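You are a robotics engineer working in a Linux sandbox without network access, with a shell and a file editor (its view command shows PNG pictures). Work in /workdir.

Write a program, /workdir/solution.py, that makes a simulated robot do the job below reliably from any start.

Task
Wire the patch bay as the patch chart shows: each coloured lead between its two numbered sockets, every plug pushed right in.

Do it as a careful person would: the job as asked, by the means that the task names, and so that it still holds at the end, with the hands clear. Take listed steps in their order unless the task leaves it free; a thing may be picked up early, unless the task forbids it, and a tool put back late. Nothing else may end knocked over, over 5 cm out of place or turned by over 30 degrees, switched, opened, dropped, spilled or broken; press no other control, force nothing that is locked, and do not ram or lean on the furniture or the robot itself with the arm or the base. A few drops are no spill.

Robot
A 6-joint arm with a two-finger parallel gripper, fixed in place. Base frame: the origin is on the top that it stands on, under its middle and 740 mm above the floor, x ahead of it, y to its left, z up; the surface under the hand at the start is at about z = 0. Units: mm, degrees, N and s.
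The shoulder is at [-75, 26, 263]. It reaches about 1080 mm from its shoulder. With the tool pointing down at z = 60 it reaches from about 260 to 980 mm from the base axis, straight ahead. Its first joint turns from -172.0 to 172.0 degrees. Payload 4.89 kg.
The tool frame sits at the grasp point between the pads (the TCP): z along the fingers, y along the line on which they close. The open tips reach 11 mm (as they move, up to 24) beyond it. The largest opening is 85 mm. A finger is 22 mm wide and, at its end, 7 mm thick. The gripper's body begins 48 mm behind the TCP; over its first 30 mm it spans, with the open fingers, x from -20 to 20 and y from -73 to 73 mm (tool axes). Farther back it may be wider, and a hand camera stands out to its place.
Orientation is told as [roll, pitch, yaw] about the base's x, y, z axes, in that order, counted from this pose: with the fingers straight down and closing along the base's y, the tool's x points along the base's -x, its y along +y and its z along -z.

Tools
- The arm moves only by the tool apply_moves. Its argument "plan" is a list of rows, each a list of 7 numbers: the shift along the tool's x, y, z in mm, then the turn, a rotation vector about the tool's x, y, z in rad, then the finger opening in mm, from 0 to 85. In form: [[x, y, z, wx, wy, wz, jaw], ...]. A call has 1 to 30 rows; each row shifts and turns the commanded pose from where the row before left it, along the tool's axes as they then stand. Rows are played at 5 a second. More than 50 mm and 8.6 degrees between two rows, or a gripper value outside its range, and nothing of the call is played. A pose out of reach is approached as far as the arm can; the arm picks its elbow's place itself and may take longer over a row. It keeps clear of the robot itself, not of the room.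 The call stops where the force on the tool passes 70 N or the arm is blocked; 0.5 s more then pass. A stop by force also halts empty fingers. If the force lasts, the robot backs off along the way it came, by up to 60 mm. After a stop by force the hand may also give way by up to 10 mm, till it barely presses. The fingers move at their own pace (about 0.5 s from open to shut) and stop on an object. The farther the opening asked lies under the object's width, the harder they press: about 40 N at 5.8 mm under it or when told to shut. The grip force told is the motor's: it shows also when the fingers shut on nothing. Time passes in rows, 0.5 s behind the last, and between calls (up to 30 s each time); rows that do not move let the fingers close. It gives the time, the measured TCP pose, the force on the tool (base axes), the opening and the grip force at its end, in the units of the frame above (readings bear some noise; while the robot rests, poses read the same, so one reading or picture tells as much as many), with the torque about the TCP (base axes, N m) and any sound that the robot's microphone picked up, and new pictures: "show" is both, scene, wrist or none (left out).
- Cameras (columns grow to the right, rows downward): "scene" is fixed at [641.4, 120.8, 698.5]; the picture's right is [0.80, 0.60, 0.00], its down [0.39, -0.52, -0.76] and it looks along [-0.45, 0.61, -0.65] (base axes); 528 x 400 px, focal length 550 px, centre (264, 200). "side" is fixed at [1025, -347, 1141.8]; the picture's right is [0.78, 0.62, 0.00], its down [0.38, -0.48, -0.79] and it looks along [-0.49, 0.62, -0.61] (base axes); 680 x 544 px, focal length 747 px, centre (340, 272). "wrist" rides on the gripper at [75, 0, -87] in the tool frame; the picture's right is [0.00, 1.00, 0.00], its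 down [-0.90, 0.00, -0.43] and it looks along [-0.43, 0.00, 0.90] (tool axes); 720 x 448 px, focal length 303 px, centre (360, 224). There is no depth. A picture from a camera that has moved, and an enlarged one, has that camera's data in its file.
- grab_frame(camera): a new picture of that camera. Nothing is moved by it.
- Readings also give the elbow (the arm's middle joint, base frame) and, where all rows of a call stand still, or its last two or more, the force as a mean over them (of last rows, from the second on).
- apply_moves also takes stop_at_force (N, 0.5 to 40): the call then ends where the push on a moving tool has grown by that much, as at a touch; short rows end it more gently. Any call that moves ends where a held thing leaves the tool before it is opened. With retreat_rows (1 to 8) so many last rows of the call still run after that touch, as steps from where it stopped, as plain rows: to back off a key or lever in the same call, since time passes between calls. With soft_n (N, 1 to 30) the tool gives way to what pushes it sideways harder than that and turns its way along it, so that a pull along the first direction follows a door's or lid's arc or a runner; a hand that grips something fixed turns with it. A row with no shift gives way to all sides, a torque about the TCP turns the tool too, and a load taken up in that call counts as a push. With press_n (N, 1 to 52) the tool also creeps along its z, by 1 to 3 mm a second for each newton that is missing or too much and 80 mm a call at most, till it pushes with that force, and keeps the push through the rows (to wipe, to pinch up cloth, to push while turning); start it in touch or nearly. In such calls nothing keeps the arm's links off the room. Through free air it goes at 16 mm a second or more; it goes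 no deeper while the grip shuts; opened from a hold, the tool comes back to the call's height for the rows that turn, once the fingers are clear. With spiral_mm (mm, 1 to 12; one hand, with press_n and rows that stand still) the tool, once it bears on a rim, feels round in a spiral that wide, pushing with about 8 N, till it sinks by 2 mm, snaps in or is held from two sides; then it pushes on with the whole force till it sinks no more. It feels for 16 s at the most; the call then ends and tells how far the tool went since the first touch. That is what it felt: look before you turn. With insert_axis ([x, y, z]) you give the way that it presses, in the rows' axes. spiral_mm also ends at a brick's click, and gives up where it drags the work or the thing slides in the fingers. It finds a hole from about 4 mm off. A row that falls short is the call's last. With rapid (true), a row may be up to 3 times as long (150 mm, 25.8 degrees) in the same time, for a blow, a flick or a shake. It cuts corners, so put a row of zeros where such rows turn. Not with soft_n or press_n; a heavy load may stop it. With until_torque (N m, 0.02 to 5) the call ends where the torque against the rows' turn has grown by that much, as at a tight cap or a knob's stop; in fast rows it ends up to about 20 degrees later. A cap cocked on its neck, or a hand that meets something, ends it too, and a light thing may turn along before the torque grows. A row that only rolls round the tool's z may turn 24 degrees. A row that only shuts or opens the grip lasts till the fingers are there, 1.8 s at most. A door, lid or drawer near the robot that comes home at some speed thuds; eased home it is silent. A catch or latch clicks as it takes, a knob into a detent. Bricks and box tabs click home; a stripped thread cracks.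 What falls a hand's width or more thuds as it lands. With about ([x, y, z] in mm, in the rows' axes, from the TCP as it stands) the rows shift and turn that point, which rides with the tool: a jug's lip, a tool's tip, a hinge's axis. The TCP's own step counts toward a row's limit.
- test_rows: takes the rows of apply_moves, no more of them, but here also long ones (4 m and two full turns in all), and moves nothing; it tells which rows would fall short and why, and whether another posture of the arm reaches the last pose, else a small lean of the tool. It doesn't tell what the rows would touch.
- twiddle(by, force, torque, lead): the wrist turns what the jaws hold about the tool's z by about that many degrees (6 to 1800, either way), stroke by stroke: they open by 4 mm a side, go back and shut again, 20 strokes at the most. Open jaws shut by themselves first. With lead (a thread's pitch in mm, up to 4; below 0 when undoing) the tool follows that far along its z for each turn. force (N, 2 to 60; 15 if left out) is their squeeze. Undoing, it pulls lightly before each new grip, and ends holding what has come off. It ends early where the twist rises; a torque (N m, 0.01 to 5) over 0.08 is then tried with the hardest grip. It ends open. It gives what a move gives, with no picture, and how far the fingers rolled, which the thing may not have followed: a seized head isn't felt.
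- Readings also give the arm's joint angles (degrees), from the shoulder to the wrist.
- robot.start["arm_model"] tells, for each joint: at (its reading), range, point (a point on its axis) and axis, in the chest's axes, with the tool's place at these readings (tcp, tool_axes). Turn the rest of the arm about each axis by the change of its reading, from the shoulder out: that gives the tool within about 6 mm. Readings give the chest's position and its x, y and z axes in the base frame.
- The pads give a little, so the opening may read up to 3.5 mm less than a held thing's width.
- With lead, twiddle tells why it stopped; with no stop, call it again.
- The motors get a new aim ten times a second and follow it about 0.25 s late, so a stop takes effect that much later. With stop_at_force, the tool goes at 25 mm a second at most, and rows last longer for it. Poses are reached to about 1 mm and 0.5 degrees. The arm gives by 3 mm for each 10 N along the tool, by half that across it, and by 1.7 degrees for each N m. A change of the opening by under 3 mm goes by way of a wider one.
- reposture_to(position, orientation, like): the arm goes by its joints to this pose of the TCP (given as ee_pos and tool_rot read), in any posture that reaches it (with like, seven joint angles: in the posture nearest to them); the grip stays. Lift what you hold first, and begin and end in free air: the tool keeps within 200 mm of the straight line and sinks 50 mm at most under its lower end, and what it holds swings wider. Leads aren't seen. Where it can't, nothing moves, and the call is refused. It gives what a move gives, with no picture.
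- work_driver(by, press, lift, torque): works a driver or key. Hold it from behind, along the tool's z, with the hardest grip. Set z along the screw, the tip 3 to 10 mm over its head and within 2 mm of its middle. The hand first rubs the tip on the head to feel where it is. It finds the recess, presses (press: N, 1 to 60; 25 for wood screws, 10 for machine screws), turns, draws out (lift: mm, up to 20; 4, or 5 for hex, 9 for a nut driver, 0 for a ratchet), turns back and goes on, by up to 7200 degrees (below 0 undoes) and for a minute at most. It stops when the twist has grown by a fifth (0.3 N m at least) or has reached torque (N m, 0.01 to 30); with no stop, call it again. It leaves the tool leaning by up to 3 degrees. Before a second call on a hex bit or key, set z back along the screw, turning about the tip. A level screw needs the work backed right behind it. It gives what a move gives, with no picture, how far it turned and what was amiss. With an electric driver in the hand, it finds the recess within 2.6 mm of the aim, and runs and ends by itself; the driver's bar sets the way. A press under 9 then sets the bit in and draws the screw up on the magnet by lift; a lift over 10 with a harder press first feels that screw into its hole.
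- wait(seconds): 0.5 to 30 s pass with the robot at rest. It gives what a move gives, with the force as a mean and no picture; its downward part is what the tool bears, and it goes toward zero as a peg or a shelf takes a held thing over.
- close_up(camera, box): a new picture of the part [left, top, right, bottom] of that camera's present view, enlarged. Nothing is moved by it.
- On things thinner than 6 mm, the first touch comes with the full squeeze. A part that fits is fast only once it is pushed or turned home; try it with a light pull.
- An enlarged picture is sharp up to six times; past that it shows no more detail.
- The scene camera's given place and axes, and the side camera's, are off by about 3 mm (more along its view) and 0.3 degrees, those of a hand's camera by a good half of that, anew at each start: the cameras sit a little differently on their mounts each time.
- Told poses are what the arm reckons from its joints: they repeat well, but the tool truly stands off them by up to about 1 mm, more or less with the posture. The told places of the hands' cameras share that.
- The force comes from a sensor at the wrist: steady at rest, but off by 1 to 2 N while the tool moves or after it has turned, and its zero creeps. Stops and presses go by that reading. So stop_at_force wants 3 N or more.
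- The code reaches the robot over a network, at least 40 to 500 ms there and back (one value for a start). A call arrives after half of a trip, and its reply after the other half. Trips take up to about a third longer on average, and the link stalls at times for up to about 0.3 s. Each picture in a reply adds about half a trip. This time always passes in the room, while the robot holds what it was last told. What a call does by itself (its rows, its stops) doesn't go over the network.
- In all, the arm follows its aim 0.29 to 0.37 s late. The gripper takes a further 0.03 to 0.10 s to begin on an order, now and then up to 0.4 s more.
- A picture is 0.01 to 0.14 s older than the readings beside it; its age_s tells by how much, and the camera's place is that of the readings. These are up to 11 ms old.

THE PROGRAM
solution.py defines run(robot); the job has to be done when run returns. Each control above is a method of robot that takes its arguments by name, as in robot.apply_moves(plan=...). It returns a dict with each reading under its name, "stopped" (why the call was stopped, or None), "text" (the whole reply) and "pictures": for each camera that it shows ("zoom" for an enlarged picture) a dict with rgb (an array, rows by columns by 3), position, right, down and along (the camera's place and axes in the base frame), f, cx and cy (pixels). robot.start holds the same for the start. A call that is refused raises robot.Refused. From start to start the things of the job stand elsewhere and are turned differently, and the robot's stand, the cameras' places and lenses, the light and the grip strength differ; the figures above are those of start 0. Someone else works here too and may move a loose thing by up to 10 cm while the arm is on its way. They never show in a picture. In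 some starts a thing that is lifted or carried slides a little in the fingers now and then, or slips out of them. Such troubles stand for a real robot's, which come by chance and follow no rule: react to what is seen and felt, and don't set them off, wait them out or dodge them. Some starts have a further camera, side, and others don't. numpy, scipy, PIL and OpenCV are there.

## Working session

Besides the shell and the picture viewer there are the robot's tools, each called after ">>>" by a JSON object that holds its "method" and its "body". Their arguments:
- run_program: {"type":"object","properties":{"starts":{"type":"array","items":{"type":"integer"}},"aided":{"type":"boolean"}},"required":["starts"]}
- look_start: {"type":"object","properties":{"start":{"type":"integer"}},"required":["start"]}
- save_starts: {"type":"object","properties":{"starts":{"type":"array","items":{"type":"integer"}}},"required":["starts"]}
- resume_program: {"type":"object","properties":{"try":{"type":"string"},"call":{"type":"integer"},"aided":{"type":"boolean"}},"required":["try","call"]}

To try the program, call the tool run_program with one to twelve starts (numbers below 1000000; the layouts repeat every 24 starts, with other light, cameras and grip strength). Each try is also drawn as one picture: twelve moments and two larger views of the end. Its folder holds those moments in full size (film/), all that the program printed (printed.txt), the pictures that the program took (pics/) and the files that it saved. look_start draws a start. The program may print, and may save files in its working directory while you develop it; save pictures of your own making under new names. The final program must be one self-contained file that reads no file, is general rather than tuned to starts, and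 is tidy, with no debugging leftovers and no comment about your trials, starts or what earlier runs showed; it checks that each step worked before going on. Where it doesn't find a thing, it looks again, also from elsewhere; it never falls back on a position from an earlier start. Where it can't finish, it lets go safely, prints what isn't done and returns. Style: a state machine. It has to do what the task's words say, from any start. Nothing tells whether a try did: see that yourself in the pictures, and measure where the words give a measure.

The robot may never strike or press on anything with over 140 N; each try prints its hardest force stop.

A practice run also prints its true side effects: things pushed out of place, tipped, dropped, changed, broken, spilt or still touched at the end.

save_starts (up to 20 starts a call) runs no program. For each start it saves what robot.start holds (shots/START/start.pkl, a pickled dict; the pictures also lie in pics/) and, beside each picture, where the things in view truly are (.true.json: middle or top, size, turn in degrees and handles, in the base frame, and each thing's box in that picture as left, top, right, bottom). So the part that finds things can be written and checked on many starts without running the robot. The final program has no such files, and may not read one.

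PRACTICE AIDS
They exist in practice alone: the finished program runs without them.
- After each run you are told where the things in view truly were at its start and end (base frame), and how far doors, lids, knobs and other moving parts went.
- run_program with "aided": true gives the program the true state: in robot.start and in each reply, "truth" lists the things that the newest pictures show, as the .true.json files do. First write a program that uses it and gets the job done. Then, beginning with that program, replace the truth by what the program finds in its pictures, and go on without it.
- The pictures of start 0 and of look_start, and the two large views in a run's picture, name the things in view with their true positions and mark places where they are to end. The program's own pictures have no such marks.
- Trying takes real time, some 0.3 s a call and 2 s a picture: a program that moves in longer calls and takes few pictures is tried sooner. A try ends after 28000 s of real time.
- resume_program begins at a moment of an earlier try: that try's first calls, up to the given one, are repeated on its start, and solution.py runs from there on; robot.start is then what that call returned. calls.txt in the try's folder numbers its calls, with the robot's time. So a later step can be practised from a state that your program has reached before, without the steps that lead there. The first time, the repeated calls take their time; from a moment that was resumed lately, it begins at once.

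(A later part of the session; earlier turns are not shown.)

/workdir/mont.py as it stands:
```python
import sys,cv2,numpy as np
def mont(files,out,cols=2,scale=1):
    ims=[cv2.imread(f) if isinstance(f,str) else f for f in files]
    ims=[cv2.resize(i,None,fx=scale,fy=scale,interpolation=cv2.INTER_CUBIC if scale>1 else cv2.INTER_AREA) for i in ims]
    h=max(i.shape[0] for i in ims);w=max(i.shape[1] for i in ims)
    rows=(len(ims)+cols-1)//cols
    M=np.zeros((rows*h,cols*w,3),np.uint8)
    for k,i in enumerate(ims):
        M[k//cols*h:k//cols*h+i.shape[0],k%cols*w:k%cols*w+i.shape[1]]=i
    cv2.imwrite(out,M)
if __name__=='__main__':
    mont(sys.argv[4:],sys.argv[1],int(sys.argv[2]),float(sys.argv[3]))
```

View /workdir/tmp/w0.png

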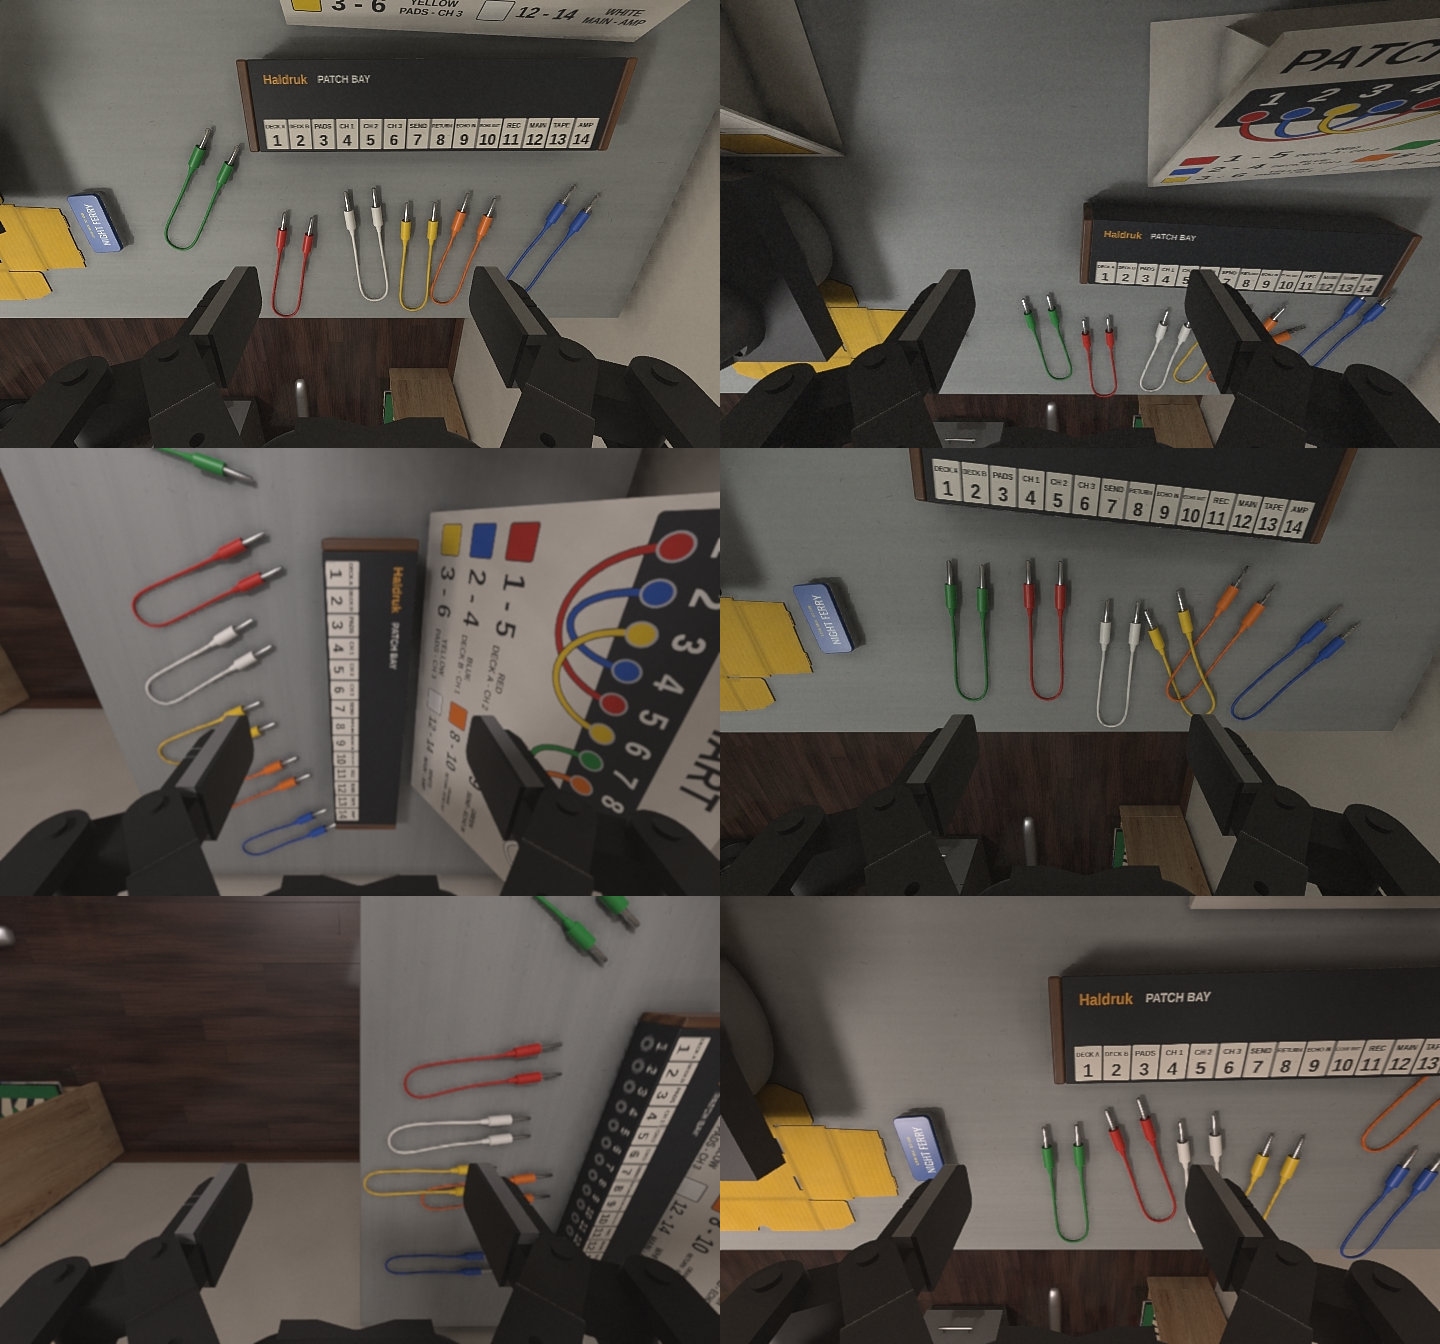

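View /workdir/tmp/s0.png

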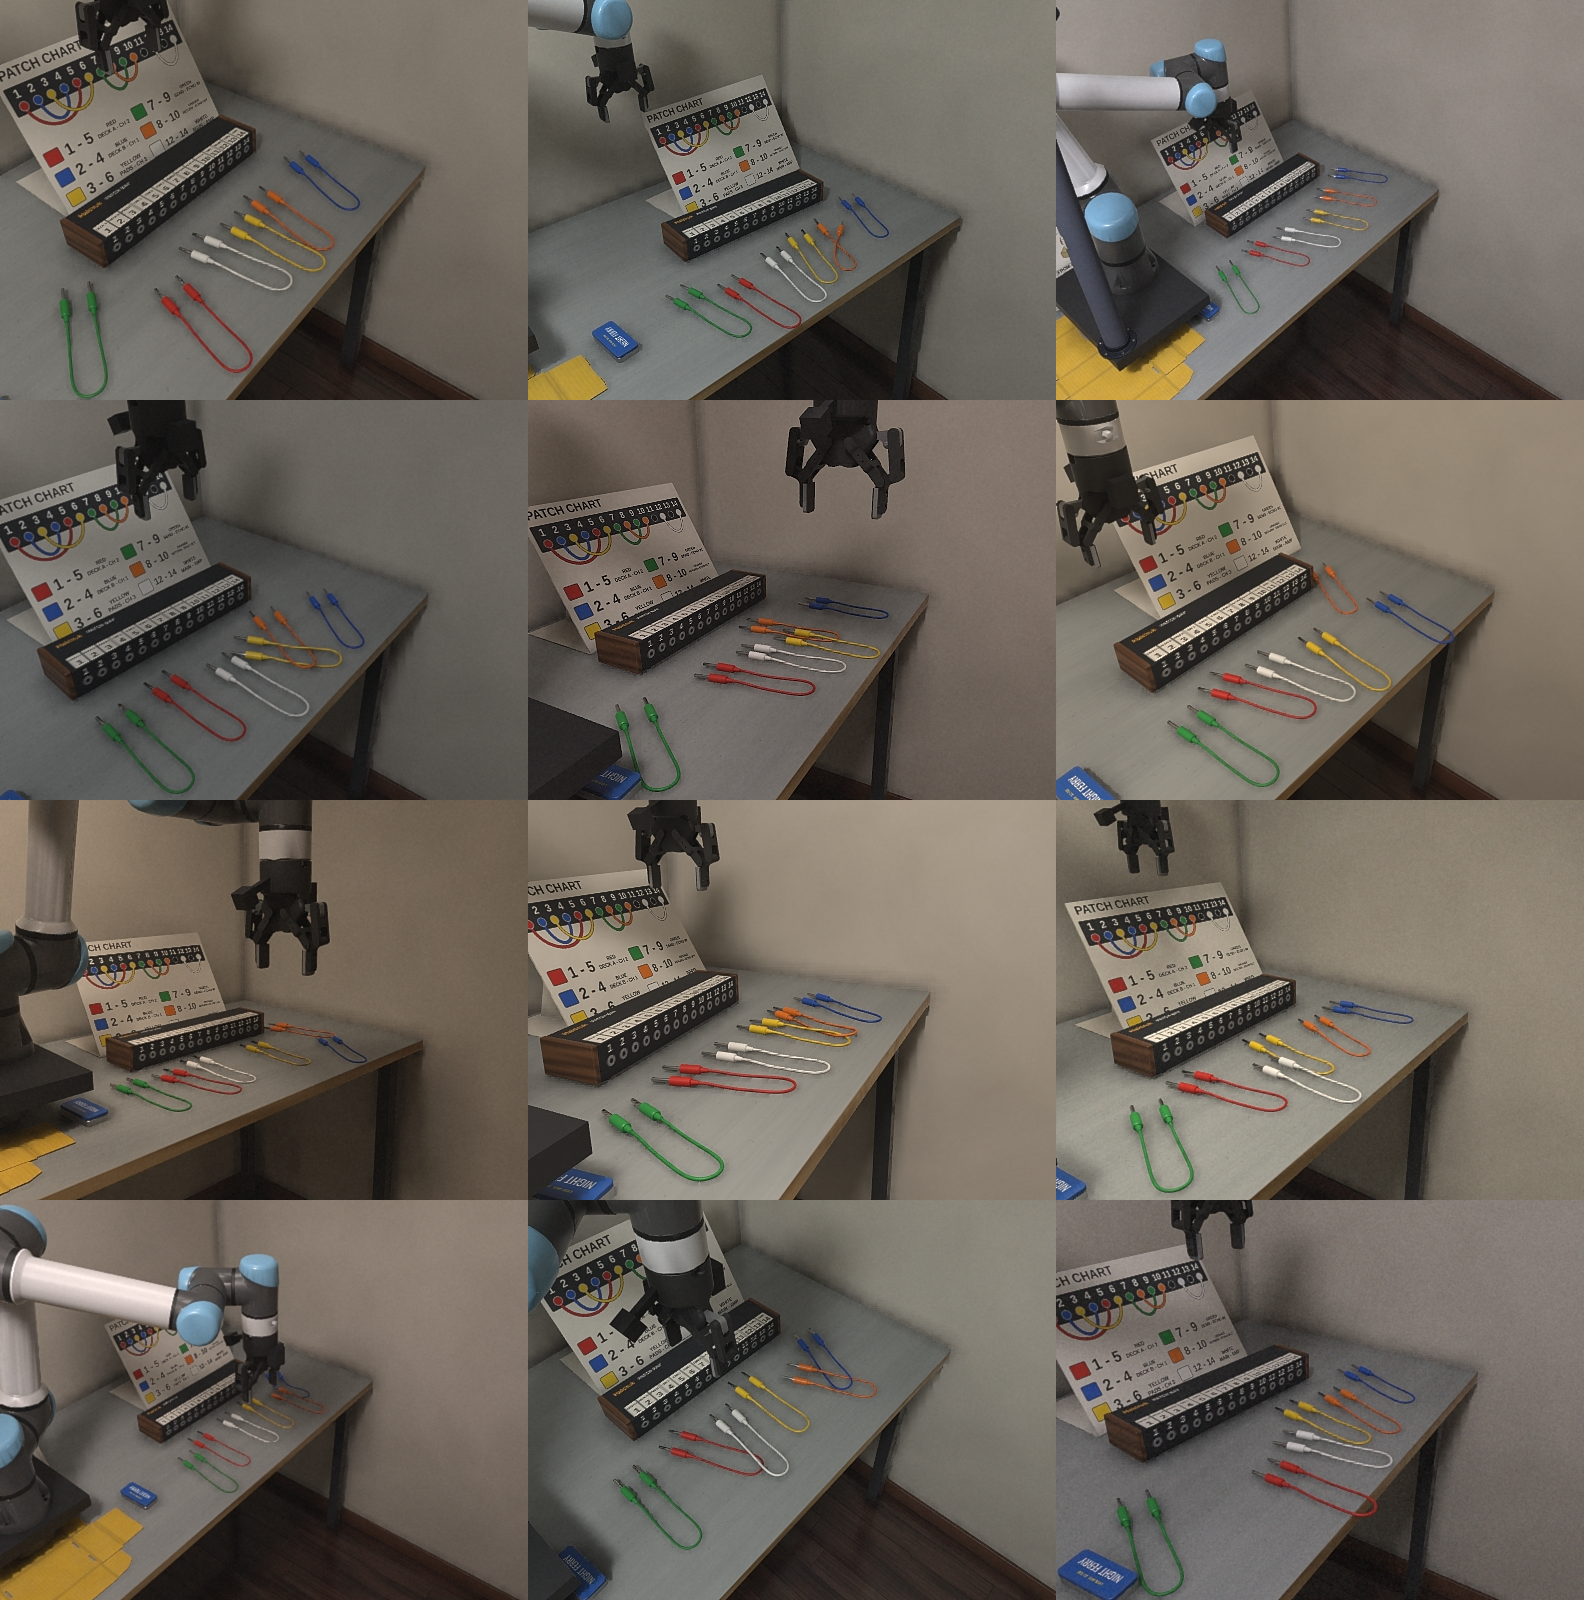

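View /workdir/tmp/w1.png

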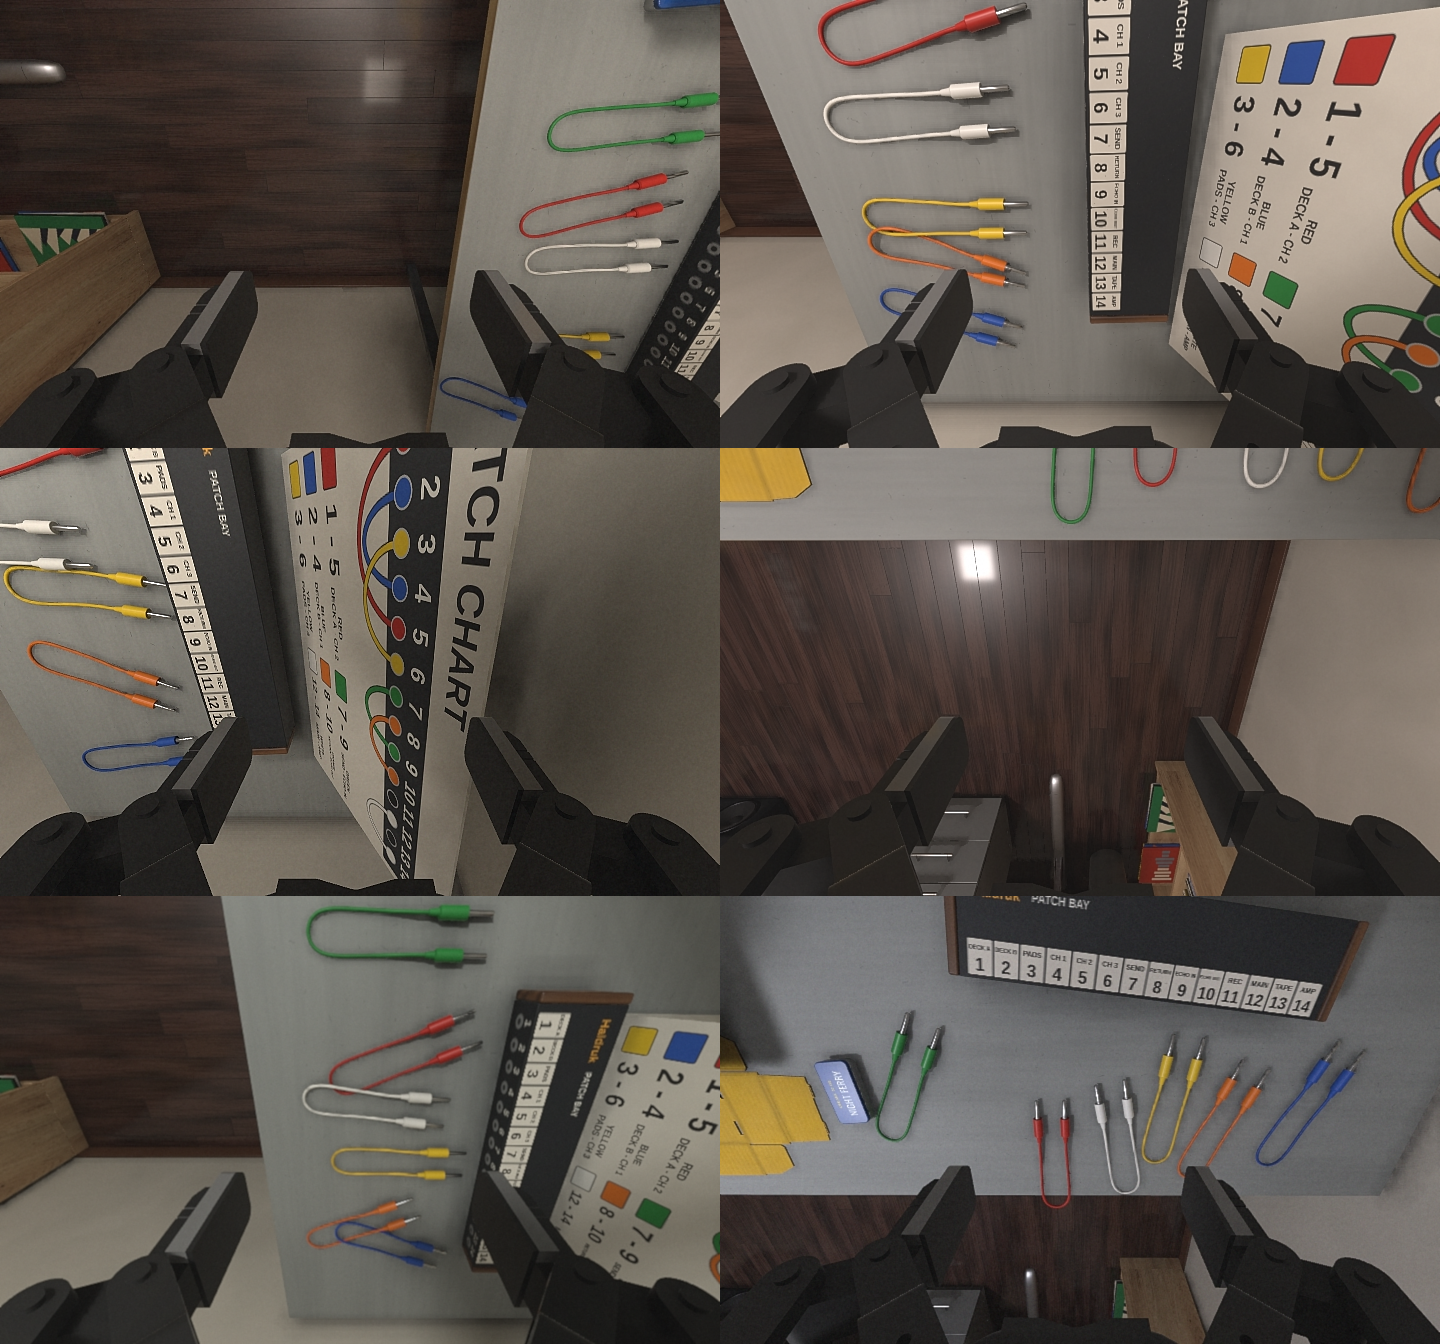

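View /workdir/tmp/s1.png

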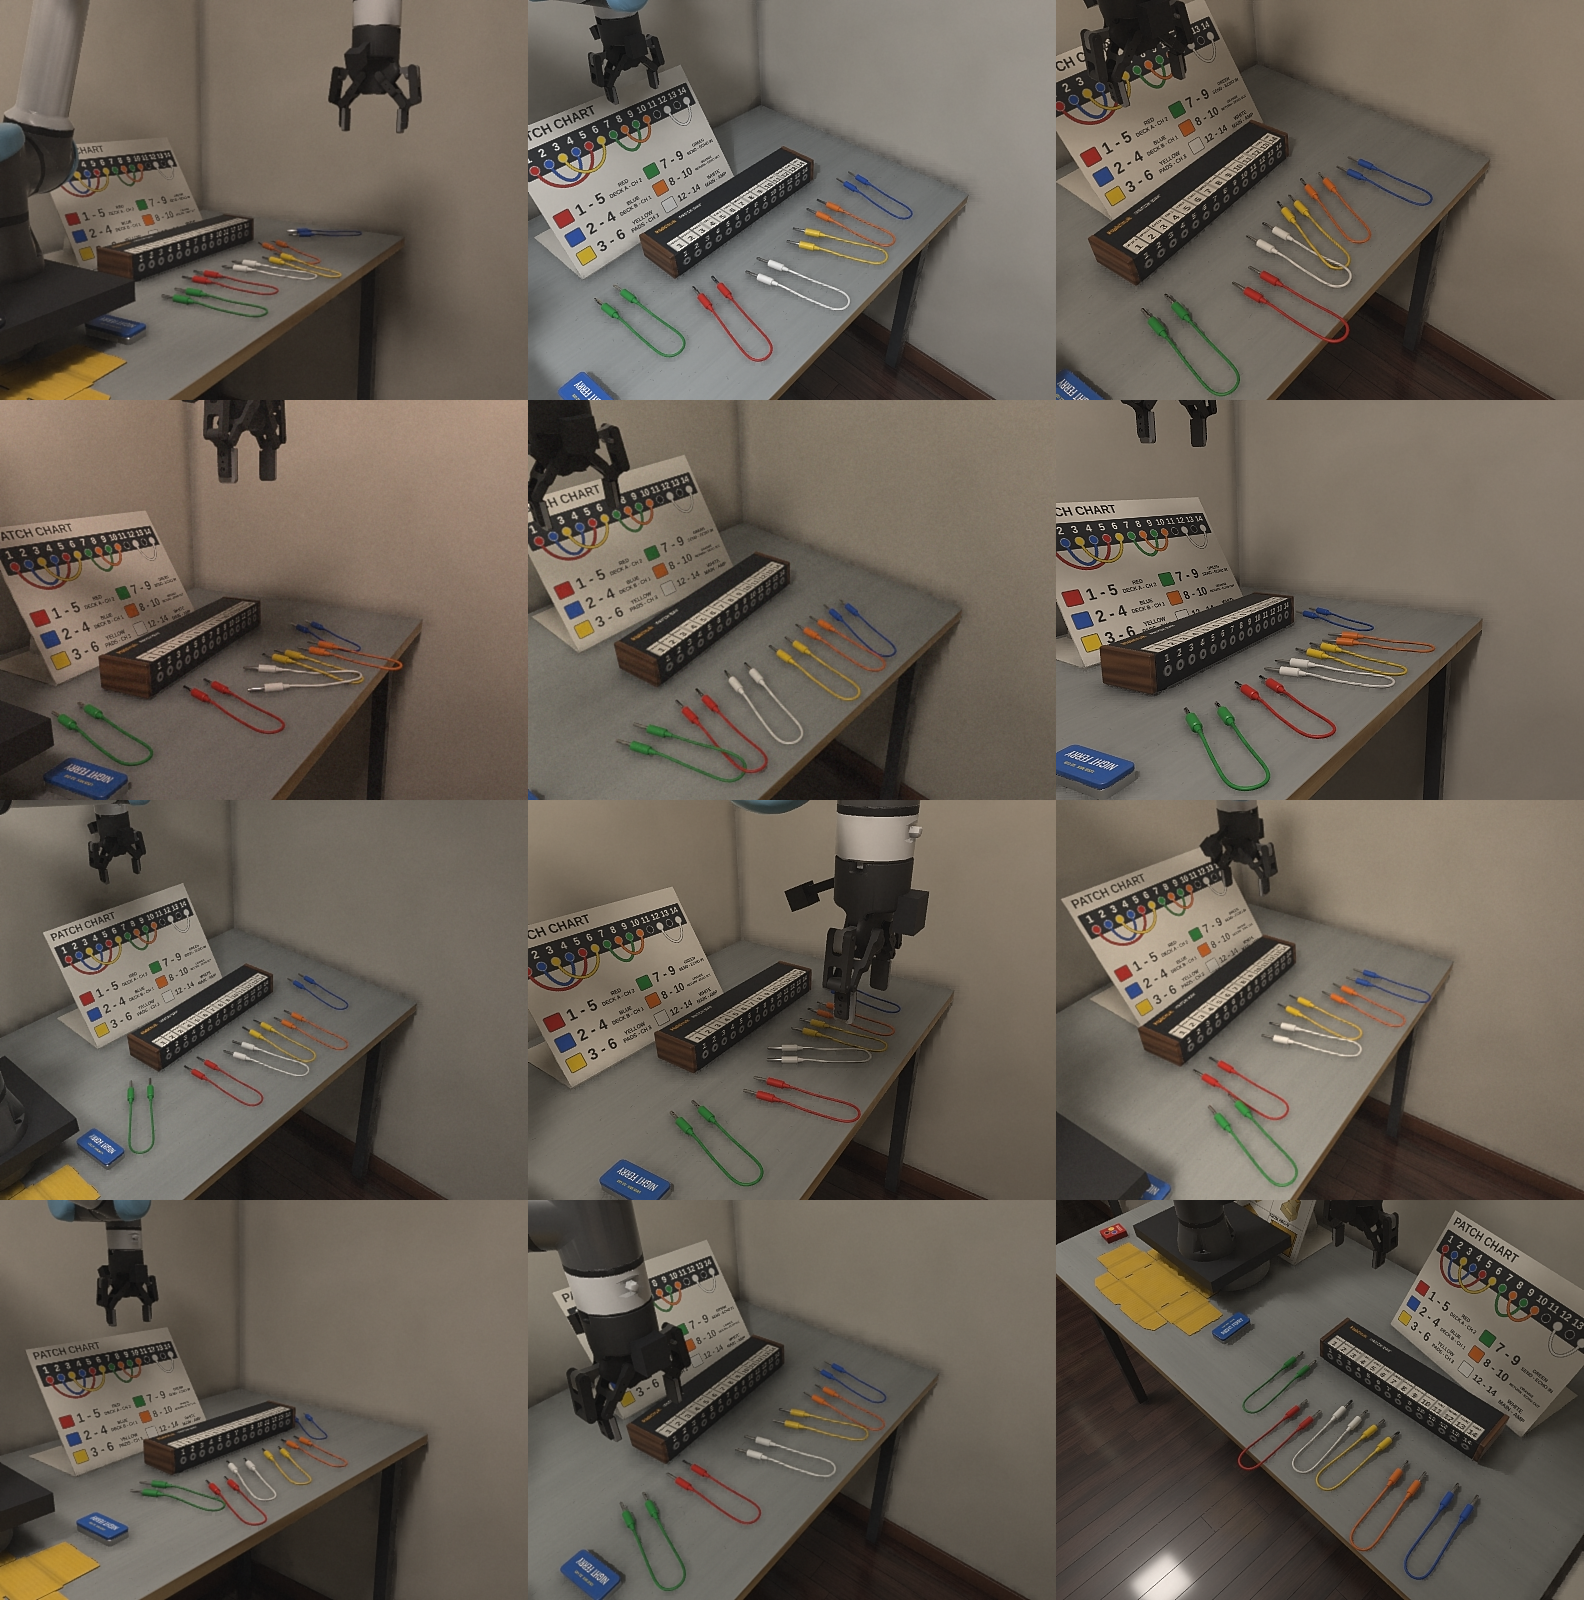

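```bash
cd /workdir; python3 -c "
import pickle,json,numpy as np
for i in range(32):
    d=pickle.load(open(f'shots/{i}/start.pkl','rb'))
    T={}
    for c in d['pictures']:
        for t in json.load(open(f'shots/{i}/pics/000_{c}.true.json'))['things']:
            if 'plug' in t['name']: T[(t['name'].split()[0][0],tuple(t['centre']))]=t
    print(i,' '.join(f\"{k[0]}{int(k[1][0])},{int(k[1][1])},{int(k[1][2])}/{int(t['yaw'])}\" for k,t in T.items()))
" | cut -c1-230 | sed -n '1,8p;25,28p'; cat shots/*/pics/*.true.json | grep -o '"name": "[^"]*"' | sort | uniq -c
```

```text
0 g55,383,7/57 g78,419,7/57 r183,484,7/77 r192,525,7/77 w150,590,7/98 w144,631,7/98 y168,678,7/91 y167,720,7/91 o153,761,7/80 o160,803,7/80
1 g148,404,7/101 g140,446,7/101 r194,502,7/97 r189,544,7/97 w172,636,7/83 w177,678,7/79 y148,728,7/71 y164,767,7/70 o158,820,10/-106 o194,855,7/-147
2 g271,-107,7/-17 g311,-120,7/-17 r388,-111,7/23 r426,-95,7/23 w495,-140,7/29 w531,-119,7/29 y620,-149,7/26 y657,-131,7/26 o727,-103,7/28 o764,-83,7/28
3 g124,430,7/83 g129,472,7/83 r124,535,7/88 r125,577,7/88 w176,639,7/88 w177,681,7/88 y185,708,7/116 y160,747,7/111 o128,807,7/66 o152,848,7/63
4 g270,-82,7/-34 g304,-106,7/-34 r426,-135,7/11 r464,-125,7/8 w529,-151,7/5 w560,-144,7/8 y615,-184,7/5 y658,-182,7/2 o632,-92,7/10 o674,-85,7/10
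5 g171,417,7/94 g168,459,7/94 r145,506,7/112 r129,545,7/112 w163,597,7/104 w152,638,7/104 y184,708,7/85 y187,750,7/85 o8,911,7/63 o27,948,7/63
6 g267,-105,7/6 g308,-100,7/6 r363,-122,7/17 r404,-109,7/17 w458,-90,7/4 w500,-86,7/4 y639,-99,7/0 y681,-99,7/0 o813,-16,7/19 o853,-2,7/19
7 g288,-115,7/-20 g327,-130,7/-20 r410,-115,7/15 r451,-104,7/15 w516,-130,7/4 w558,-127,7/4 y646,-119,7/0 y686,-124,7/0 o736,-128,7/-22 o762,-132,7/-15
24 g55,383,7/57 g78,419,7/57 r183,484,7/77 r192,525,7/77 w150,590,7/98 w144,631,7/98 y168,678,7/91 y167,720,7/91 o153,761,7/80 o160,803,7/80
25 g148,404,7/101 g140,446,7/101 r194,502,7/97 r189,544,7/97 w172,636,7/83 w177,678,7/79 y148,728,7/71 y164,767,7/70 o158,820,10/-106 o194,855,7/-147
26 g271,-107,7/-17 g311,-120,7/-17 r388,-111,7/23 r426,-95,7/23 w495,-140,7/29 w531,-119,7/29 y620,-149,7/26 y657,-131,7/26 o727,-103,7/28 o764,-83,7/28
27 g124,430,7/83 g129,472,7/83 r124,535,7/88 r125,577,7/88 w176,639,7/88 w177,681,7/88 y185,708,7/116 y160,747,7/111 o128,807,7/66 o152,848,7/63
     96 "name": "blue patch lead"
     96 "name": "green patch lead"
    192 "name": "green patch plug"
     96 "name": "orange patch lead"
    192 "name": "orange patch plug"
     96 "name": "red patch lead"
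    192 "name": "red patch plug"
     96 "name": "white patch lead"
    192 "name": "white patch plug"
     96 "name": "yellow patch lead"
    192 "name": "yellow patch plug"
```

>>> {"method": "look_start", "body": {"start": 5}}

```text
time: 0.0
ee_pos: [34.4, 460.8, 271.5]
tool_rot: [0.1, 0.0, 0.1]
contact_force: [0.0, 0.0, 0.0]
moment: [0.0, 0.0, 0.0]
width: 85.3
grip_force: 0.0
joint angles: [76.3, -1.3, 0.0, 117.7, 116.5, 90.0, 76.2]
elbow: [51.2, -7.9, 688.1]
chest position: [-0.0, -0.0, 263.0]
chest axes: [[1.0, -0.0002, 0.0], [0.0002, 1.0, 0.0], [0.0, 0.0, 1.0]]
pictures: runs/003_start5/pics/000_scene.png, runs/003_start5/pics/000_wrist.png, runs/003_start5/pics/000_side.png
```

View /workdir/runs/003_start5/pics/000_side.png

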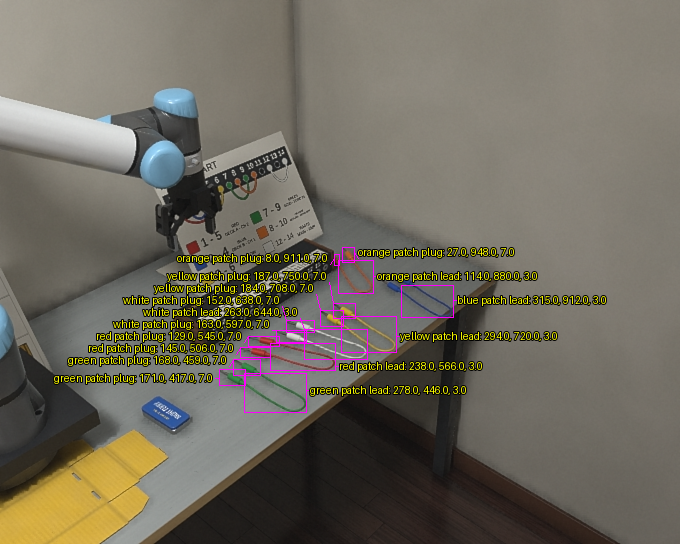

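```bash
cd /workdir; f=""; for i in 1 2 4 6 9 12 15 21 23; do f="$f shots/$i/pics/000_side.png"; done; python3 mont.py tmp/d0.png 3 0.8 $f
```

```text
(no output)
```

View /workdir/tmp/d0.png

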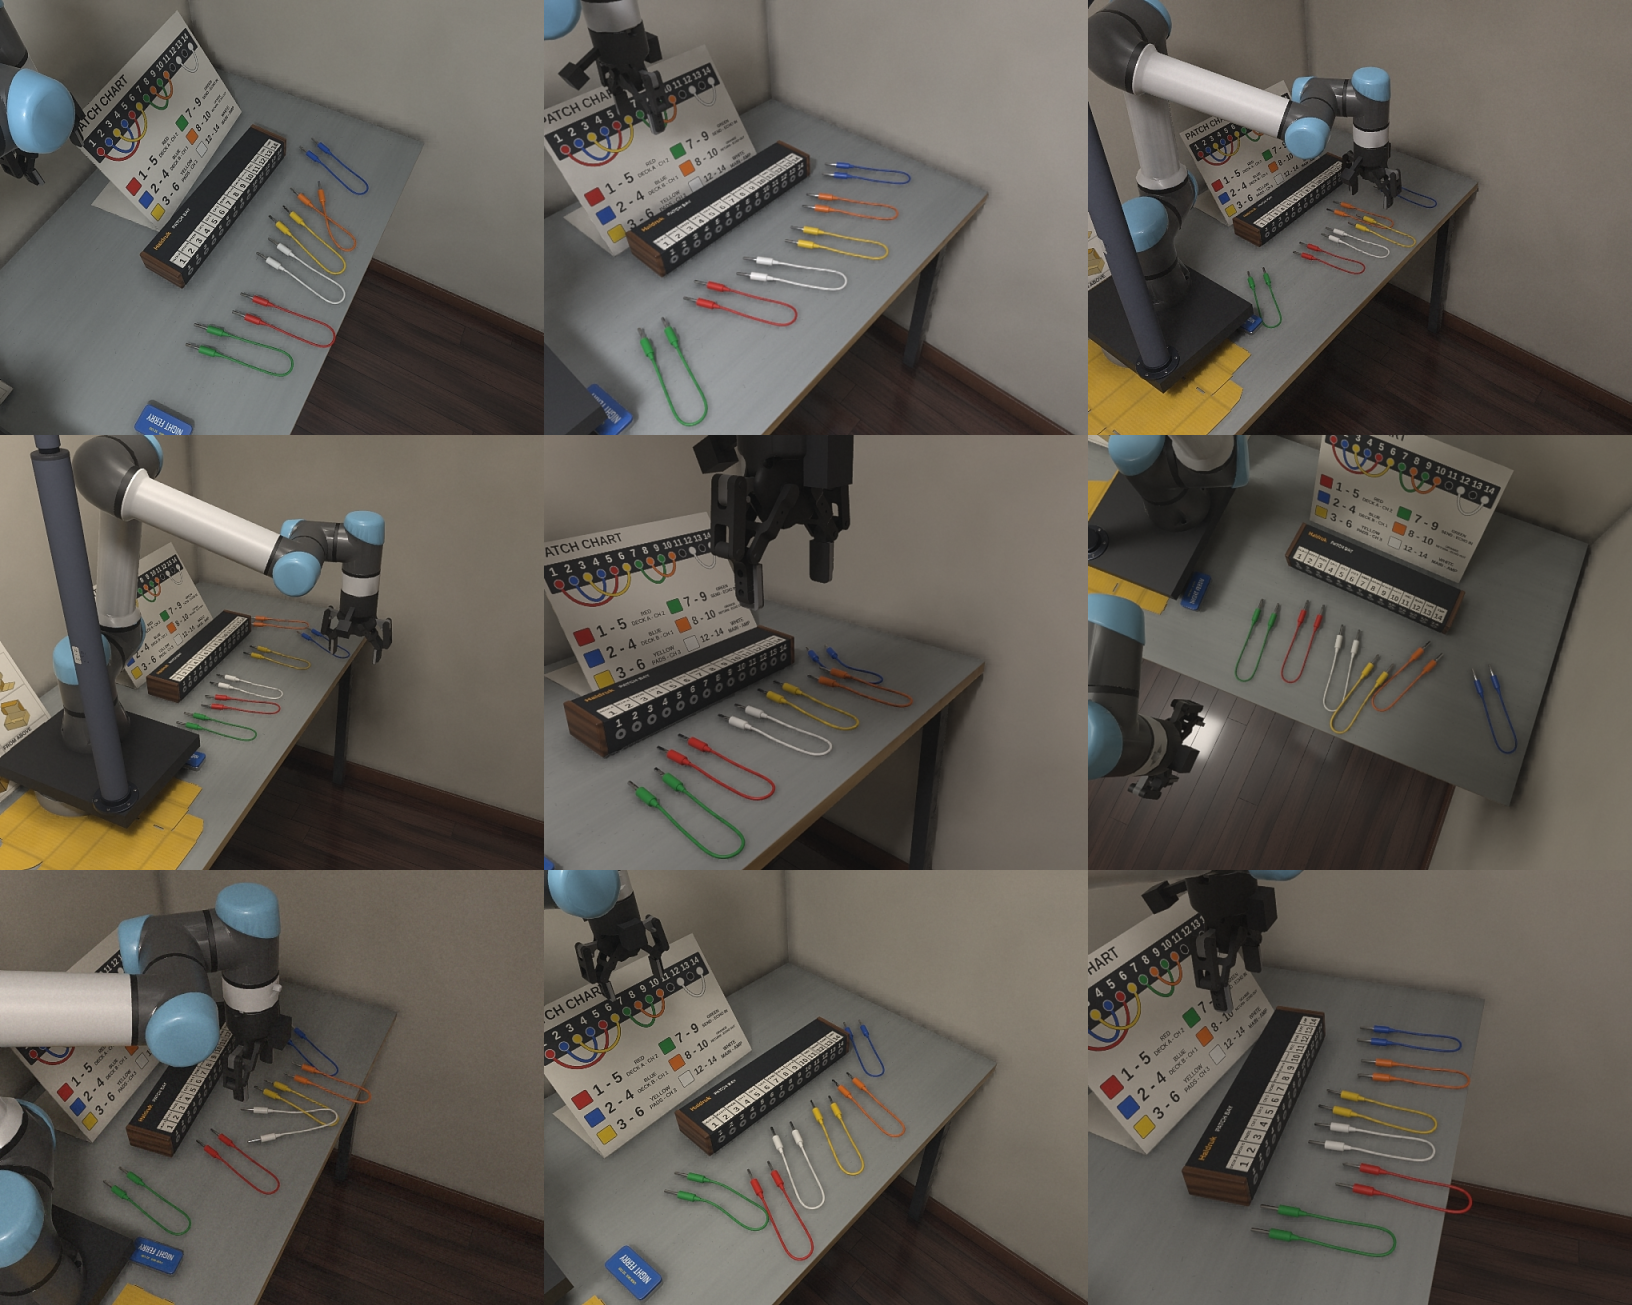

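```bash
cd /workdir; cat > base.py <<'E'
import numpy as np, cv2, time, json
from scipy.spatial.transform import Rotation as Rot
R0=np.diag([-1.,1,-1])
def rot_of(rpy): return Rot.from_euler('xyz',rpy,degrees=True).as_matrix()@R0
def frame(heading,tilt=0):
    """heading: direction (deg) in which the plug points (tool -x). tilt>0: fingers lean toward heading"""
    return Rot.from_euler('z',heading,degrees=True).as_matrix()@Rot.from_euler('y',-tilt,degrees=True).as_matrix()@R0
class Arm:
    def __init__(s,robot):
        s.r=robot; s.jaw=85; s.up(robot.start)
        s.jaw=min(85,robot.start['width']) if robot.start['grip_force']<1 else 0
    def up(s,o):
        s.o=o; s.p=np.array(o['ee_pos'],float); s.R=rot_of(o['tool_rot']); return o
    def go(s,p,R=None,jaw=None,step=40,hold=0,**kw):
        R=s.R if R is None else R
        if jaw is not None: s.jaw=jaw
        d=np.array(p,float)-s.p; w=Rot.from_matrix(s.R.T@R).as_rotvec()
        n=int(max(1,np.ceil(np.linalg.norm(d)/step),np.ceil(np.degrees(np.linalg.norm(w))/8)))
        rows=[];Rc=s.R.copy()
        for i in range(n):
            rows.append([*map(float,Rc.T@d/n),*map(float,w/n),s.jaw]); Rc=Rc@Rot.from_rotvec(w/n).as_matrix()
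        rows+=[[0,0,0,0,0,0,s.jaw]]*hold
        t=time.time()
        for i in range(0,len(rows),30):
            o=s.up(s.r.apply_moves(plan=rows[i:i+30],**kw))
        print('go',np.round(p,1),'->',o['ee_pos'],o['tool_rot'],'F',o['contact_force'],'w',o['width'],o['grip_force'],o['stopped'],'t',o['time'],'real %.1f'%(time.time()-t))
        return o
E
cat base.py > solution.py; cat >> solution.py <<'E'
def run(robot):
    a=Arm(robot)
    a.go([150,690,330],frame(90))
    o=a.go([200,690,300],frame(179.9))
    print(o['text'])
    o=robot.grab_frame(camera='wrist'); print(o.keys(), o['text'], o.get('truth'))
    a.go([180,690,200],frame(180,25))
    robot.grab_frame(camera='wrist')
    a.go([110,690,60],frame(180,0))
    o=robot.grab_frame(camera='wrist'); print(o.get('truth'))
    o=robot.close_up(camera='wrist',box=[240,100,480,300]); print(o['text'],{k:(v if k!='rgb' else v.shape) for k,v in o['pictures']['zoom'].items()})
    # red plug 183,484 heading 167
    h=167;u=np.array([np.cos(np.radians(h)),np.sin(np.radians(h)),0])
    c=np.array([183,484,0])-u*10
    a.go(c+[0,0,70],frame(h),jaw=32)
    robot.grab_frame(camera='wrist')
    a.go(c+[0,0,35],frame(h))
    o=a.go(c+[0,0,5],frame(h),step=3,stop_at_force=5);print(o['text'])
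    a.go(a.p+[0,0,2.5],frame(h))
    o=a.go(a.p,frame(h),jaw=0,hold=2);print(o['text'])
    robot.grab_frame(camera='wrist')
    a.go(a.p+[0,0,50],frame(h),show='both')
    robot.close_up(camera='wrist',box=[260,200,460,400])
    robot.close_up(camera='scene',box=[100,200,300,380])
    a.go(a.p+[0,0,100],frame(h),show='both')
    a.go(a.p+[0,0,100],frame(h),show='both')
    a.go(a.p+[0,0,100],frame(h),show='both')
E
```

```text
(no output)
```

>>> {"method": "run_program", "body": {"starts": [0], "aided": true}}

```text
start 0: the program ran to its end; ended at 22 s after 21 calls; force stops 0; side effects: red patch a is still touched; picture: runs/004_start0/film.png
truly, at the start (base frame, mm): green patch lead middle [158.0, 341.0, 3.0]; green patch plug middle [55.0, 383.0, 7.0], turned 57.0 degrees; green patch plug middle [78.0, 419.0, 7.0], turned 57.0 degrees; red patch lead middle [294.0, 481.0, 3.0]; red patch plug middle [183.0, 484.0, 7.0], turned 77.0 degrees; red patch plug middle [192.0, 525.0, 7.0], turned 77.0 degrees; white patch lead middle [255.0, 626.0, 3.0]; white patch plug middle [150.0, 590.0, 7.0], turned 98.0 degrees; white patch plug middle [144.0, 631.0, 7.0], turned 98.0 degrees; yellow patch lead middle [277.0, 701.0, 3.0]; yellow patch plug middle [168.0, 678.0, 7.0], turned 91.0 degrees; yellow patch plug middle [167.0, 720.0, 7.0], turned 91.0 degrees; orange patch lead middle [264.0, 762.0, 3.0]; orange patch plug middle [153.0, 761.0, 7.0], turned 80.0 degrees; orange patch plug middle [160.0, 803.0, 7.0], turned 80.0 degrees; blue patch lead middle [250.0, 893.0, 3.0]
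truly, at the end (base frame, mm): green patch lead middle [158.0, 341.0, 3.0]; green patch plug middle [55.0, 383.0, 7.0], turned 57.0 degrees; green patch plug middle [78.0, 419.0, 7.0], turned 57.0 degrees; red patch lead middle [278.0, 441.0, 244.0]; red patch plug middle [183.0, 483.0, 358.0], turned 76.0 degrees; red patch plug middle [307.0, 438.0, 67.0], turned -94.0 degrees; white patch lead middle [255.0, 626.0, 3.0]; white patch plug middle [150.0, 590.0, 7.0], turned 98.0 degrees; white patch plug middle [144.0, 631.0, 7.0], turned 98.0 degrees; yellow patch lead middle [277.0, 701.0, 3.0]; yellow patch plug middle [168.0, 678.0, 7.0], turned 91.0 degrees; yellow patch plug middle [167.0, 720.0, 7.0], turned 91.0 degrees; orange patch lead middle [264.0, 762.0, 3.0]; orange patch plug middle [153.0, 761.0, 7.0], turned 80.0 degrees; orange patch plug middle [160.0, 803.0, 7.0], turned 80.0 degrees; blue patch lead middle [250.0, 893.0, 3.0]
times; it has an f, cx and cy of its own {'position': array([185.5, 690.6, 147. ]), 'right': array([-4.0e-04, -1.0e+00,  3.1e-03]), 'down': array([-0.9012,  0.0017,  0.4332]), 'along': array([-0.4332, -0.0026, -0.9012]), 'f': 679.2, 'cx': 360.0, 'cy': 277.8, 'age_s': 0.041, 'rgb': (448, 720, 3)}
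go [192.7 481.8  70. ] -> [193.3, 481.6, 70.0] [-0.3, 0.4, 167.1] F [4.9, 1.2, -4.4] w 32.0 0.0 None t 11.6 real 0.7
go [192.7 481.8  35. ] -> [192.3, 481.9, 35.1] [0.0, -0.2, 167.1] F [5.2, 0.9, -4.2] w 32.0 0.1 None t 12.6 real 0.4
go [192.7 481.8   5. ] -> [192.4, 482.1, 22.9] [0.0, -0.2, 167.1] F [-0.3, 0.2, 0.7] w 32.0 0.0 stopped in row 7: the force on the tool changed by as much as was asked; the commanded pose now lies on the row's line, as far along as the tool got t 14.6 real 1.0
time: 14.6
ee_pos: [192.4, 482.1, 22.9]
tool_rot: [0.0, -0.2, 167.1]
contact_force: [-0.3, 0.2, 0.7]
moment: [-0.02, -0.04, 0.02]
width: 32.0
grip_force: 0.0
joint angles: [59.0, 31.9, 0.0, 124.5, 156.3, 89.8, -108.1]
elbow: [169.1, 195.9, 623.7]
joints allow a turn about the tool's z of: [280.0, -60.0]
chest position: [-0.0, -0.0, 263.0]
chest axes: [[1.0, 0.0, 0.0], [0.0, 1.0, 0.0], [0.0, 0.0, 1.0]]
stopped in row 7: the force on the tool changed by as much as was asked; the commanded pose now lies on the row's line, as far along as the tool got
go [192.4 482.1  25.4] -> [192.4, 482.4, 25.2] [0.3, 0.2, 166.6] F [-0.5, 0.1, -0.4] w 32.0 0.1 None t 15.4 real 0.5
go [192.4 482.4  25.2] -> [192.4, 482.3, 25.1] [-0.1, -0.2, 167.1] F [-0.3, 0.0, -0.4] w 14.4 40.1 None t 16.8 real 1.0
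time: 16.8
ee_pos: [192.4, 482.3, 25.1]
tool_rot: [-0.1, -0.2, 167.1]
contact_force: [-0.3, 0.0, -0.4]
mean force: [-0.31, -0.15, -0.63]
moment: [0.0, -0.06, -0.01]
width: 14.4
grip_force: 40.1
joint angles: [59.0, 31.5, 0.0, 124.5, 156.0, 89.8, -108.1]
elbow: [168.2, 193.9, 625.1]
joints allow a turn about the tool's z of: [280.0, -60.0]
chest position: [-0.0, -0.0, 263.0]
chest axes: [[1.0, 0.0, 0.0], [0.0, 1.0, 0.0], [0.0, 0.0, 1.0]]
go [192.4 482.3  75.1] -> [192.1, 481.8, 75.1] [0.1, 0.3, 167.1] F [0.0, 0.3, -0.7] w 14.4 39.4 None t 18.0 real 1.9
go [192.1 481.8 175.1] -> [192.8, 480.9, 175.9] [0.1, -0.1, 167.1] F [-0.3, 0.4, -0.8] w 14.4 40.3 None t 19.6 real 1.8
go [192.8 480.9 275.9] -> [192.5, 481.0, 274.9] [0.0, 0.0, 167.1] F [-0.2, -0.3, -1.2] w 14.4 39.8 None t 21.0 real 2.0
go [192.5 481.  374.9] -> [192.5, 480.3, 375.2] [-0.3, 0.0, 166.6] F [0.0, 0.0, -1.0] w 14.4 40.0 None t 22.4 real 2.0
```

```bash
cd /workdir/runs/004_start0; ls . pics film; cut -c1-250 printed.txt | head -40; cat calls.txt | cut -c1-150 | head -5; python3 ../../mont.py ../../tmp/a.png 2 1 $(ls pics/*wrist.png pics/*zoom*.png | sort | sed -n 2,9p)
```

```text
.:
calls.txt
film
film.png
pics
printed.txt
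solution.py

film:
00_0s.png
01_6s.png
02_6s.png
03_12s.png
04_17s.png
05_18s.png
06_18s.png
07_20s.png
08_21s.png
09_22s.png
10_22s.png
11_22s.png

pics:
000_scene.json
000_scene.png
000_side.json
000_side.png
000_wrist.json
000_wrist.png
004_wrist.json
004_wrist.png
006_wrist.json
006_wrist.png
008_wrist.json
008_wrist.png
009_zoom.json
009_zoom.png
012_wrist.json
012_wrist.png
018_wrist.json
018_wrist.png
019_scene.json
019_scene.png
019_wrist.json
019_wrist.png
020_zoom.json
020_zoom.png
021_zoom.json
021_zoom.png
022_scene.json
022_scene.png
022_wrist.json
022_wrist.png
023_scene.json
023_scene.png
023_wrist.json
023_wrist.png
024_scene.json
024_scene.png
024_wrist.json
024_wrist.png
go [150 690 330] -> [150.3, 690.0, 329.2] [0.1, -0.1, 90.1] F [3.3, 0.3, -3.3] w 85.2 0.1 None t 3.1 real 1.3
go [200 690 300] -> [199.7, 690.0, 300.4] [0.2, -0.1, 179.9] F [4.4, 1.0, -4.0] w 85.2 0.2 None t 6.2 real 1.1
time: 6.2
ee_pos: [199.7, 690.0, 300.4]
tool_rot: [0.2, -0.1, 179.9]
contact_force: [4.4, 1.0, -4.0]
moment: [-0.13, 0.73, 0.03]
width: 85.2
grip_force: 0.2
joint angles: [67.6, 29.7, 0.0, 73.5, 102.9, 90.0, -112.3]
elbow: [134.0, 196.8, 632.0]
joints allow a turn about the tool's z of: [280.0, -60.0]
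chest position: [-0.0, -0.0, 263.0]
chest axes: [[1.0, 0.0, 0.0], [0.0, 1.0, 0.0], [0.0, 0.0, 1.0]]
dict_keys(['stopped', 'text', 'taken', 'truth', 'pictures']) taken [{'name': 'green patch lead', 'centre': [158.0, 341.0, 3.0], 'corners': [[217.0, 321.0, 2.0], [108.0, 399.0, 7.0], [85.0, 364.0, 7.0], [201.0, 296.0, 2.0]], 'top_z': 7.0}, {'name': 'g
go [180 690 200] -> [180.0, 690.0, 200.4] [-0.3, -24.8, 180.0] F [4.6, 1.3, -3.9] w 85.2 0.1 None t 7.8 real 0.7
go [110 690  60] -> [109.8, 689.8, 59.9] [0.2, -0.3, 180.0] F [5.4, 1.5, -4.2] w 85.2 0.1 None t 9.4 real 0.8
[{'name': 'green patch lead', 'centre': [158.0, 341.0, 3.0], 'corners': [[217.0, 321.0, 2.0], [108.0, 399.0, 7.0], [85.0, 364.0, 7.0], [201.0, 296.0, 2.0]], 'top_z': 7.0}, {'name': 'green patch plug', 'centre': [55.0, 383.0, 7.0], 'size': [14.0, 14.0
2.24 times; it has an f, cx and cy of its own {'position': array([185.5, 690.6, 147. ]), 'right': array([-4.0e-04, -1.0e+00,  3.1e-03]), 'down': array([-0.9012,  0.0017,  0.4332]), 'along': array([-0.4332, -0.0026, -0.9012]), 'f': 679.2, 'cx': 360.0,
go [192.7 481.8  70. ] -> [193.3, 481.6, 70.0] [-0.3, 0.4, 167.1] F [4.9, 1.2, -4.4] w 32.0 0.0 None t 11.6 real 0.7
go [192.7 481.8  35. ] -> [192.3, 481.9, 35.1] [0.0, -0.2, 167.1] F [5.2, 0.9, -4.2] w 32.0 0.1 None t 12.6 real 0.4
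go [192.7 481.8   5. ] -> [192.4, 482.1, 22.9] [0.0, -0.2, 167.1] F [-0.3, 0.2, 0.7] w 32.0 0.0 stopped in row 7: the force on the tool changed by as much as was asked; the commanded pose now lies on the row's line, as far along as the tool got t 14.
time: 14.6
ee_pos: [192.4, 482.1, 22.9]
tool_rot: [0.0, -0.2, 167.1]
contact_force: [-0.3, 0.2, 0.7]
moment: [-0.02, -0.04, 0.02]
width: 32.0
grip_force: 0.0
joint angles: [59.0, 31.9, 0.0, 124.5, 156.3, 89.8, -108.1]
elbow: [169.1, 195.9, 623.7]
joints allow a turn about the tool's z of: [280.0, -60.0]
chest position: [-0.0, -0.0, 263.0]
chest axes: [[1.0, 0.0, 0.0], [0.0, 1.0, 0.0], [0.0, 0.0, 1.0]]
stopped in row 7: the force on the tool changed by as much as was asked; the commanded pose now lies on the row's line, as far along as the tool got
go [192.4 482.1  25.4] -> [192.4, 482.4, 25.2] [0.3, 0.2, 166.6] F [-0.5, 0.1, -0.4] w 32.0 0.1 None t 15.4 real 0.5
go [192.4 482.4  25.2] -> [192.4, 482.3, 25.1] [-0.1, -0.2, 167.1] F [-0.3, 0.0, -0.4] w 14.4 40.1 None t 16.8 real 1.0
time: 16.8
ee_pos: [192.4, 482.3, 25.1]
tool_rot: [-0.1, -0.2, 167.1]
1 3.1 s apply_moves
2 6.2 s apply_moves
3 6.3 s grab_frame
4 7.8 s apply_moves
5 7.9 s grab_frame
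```

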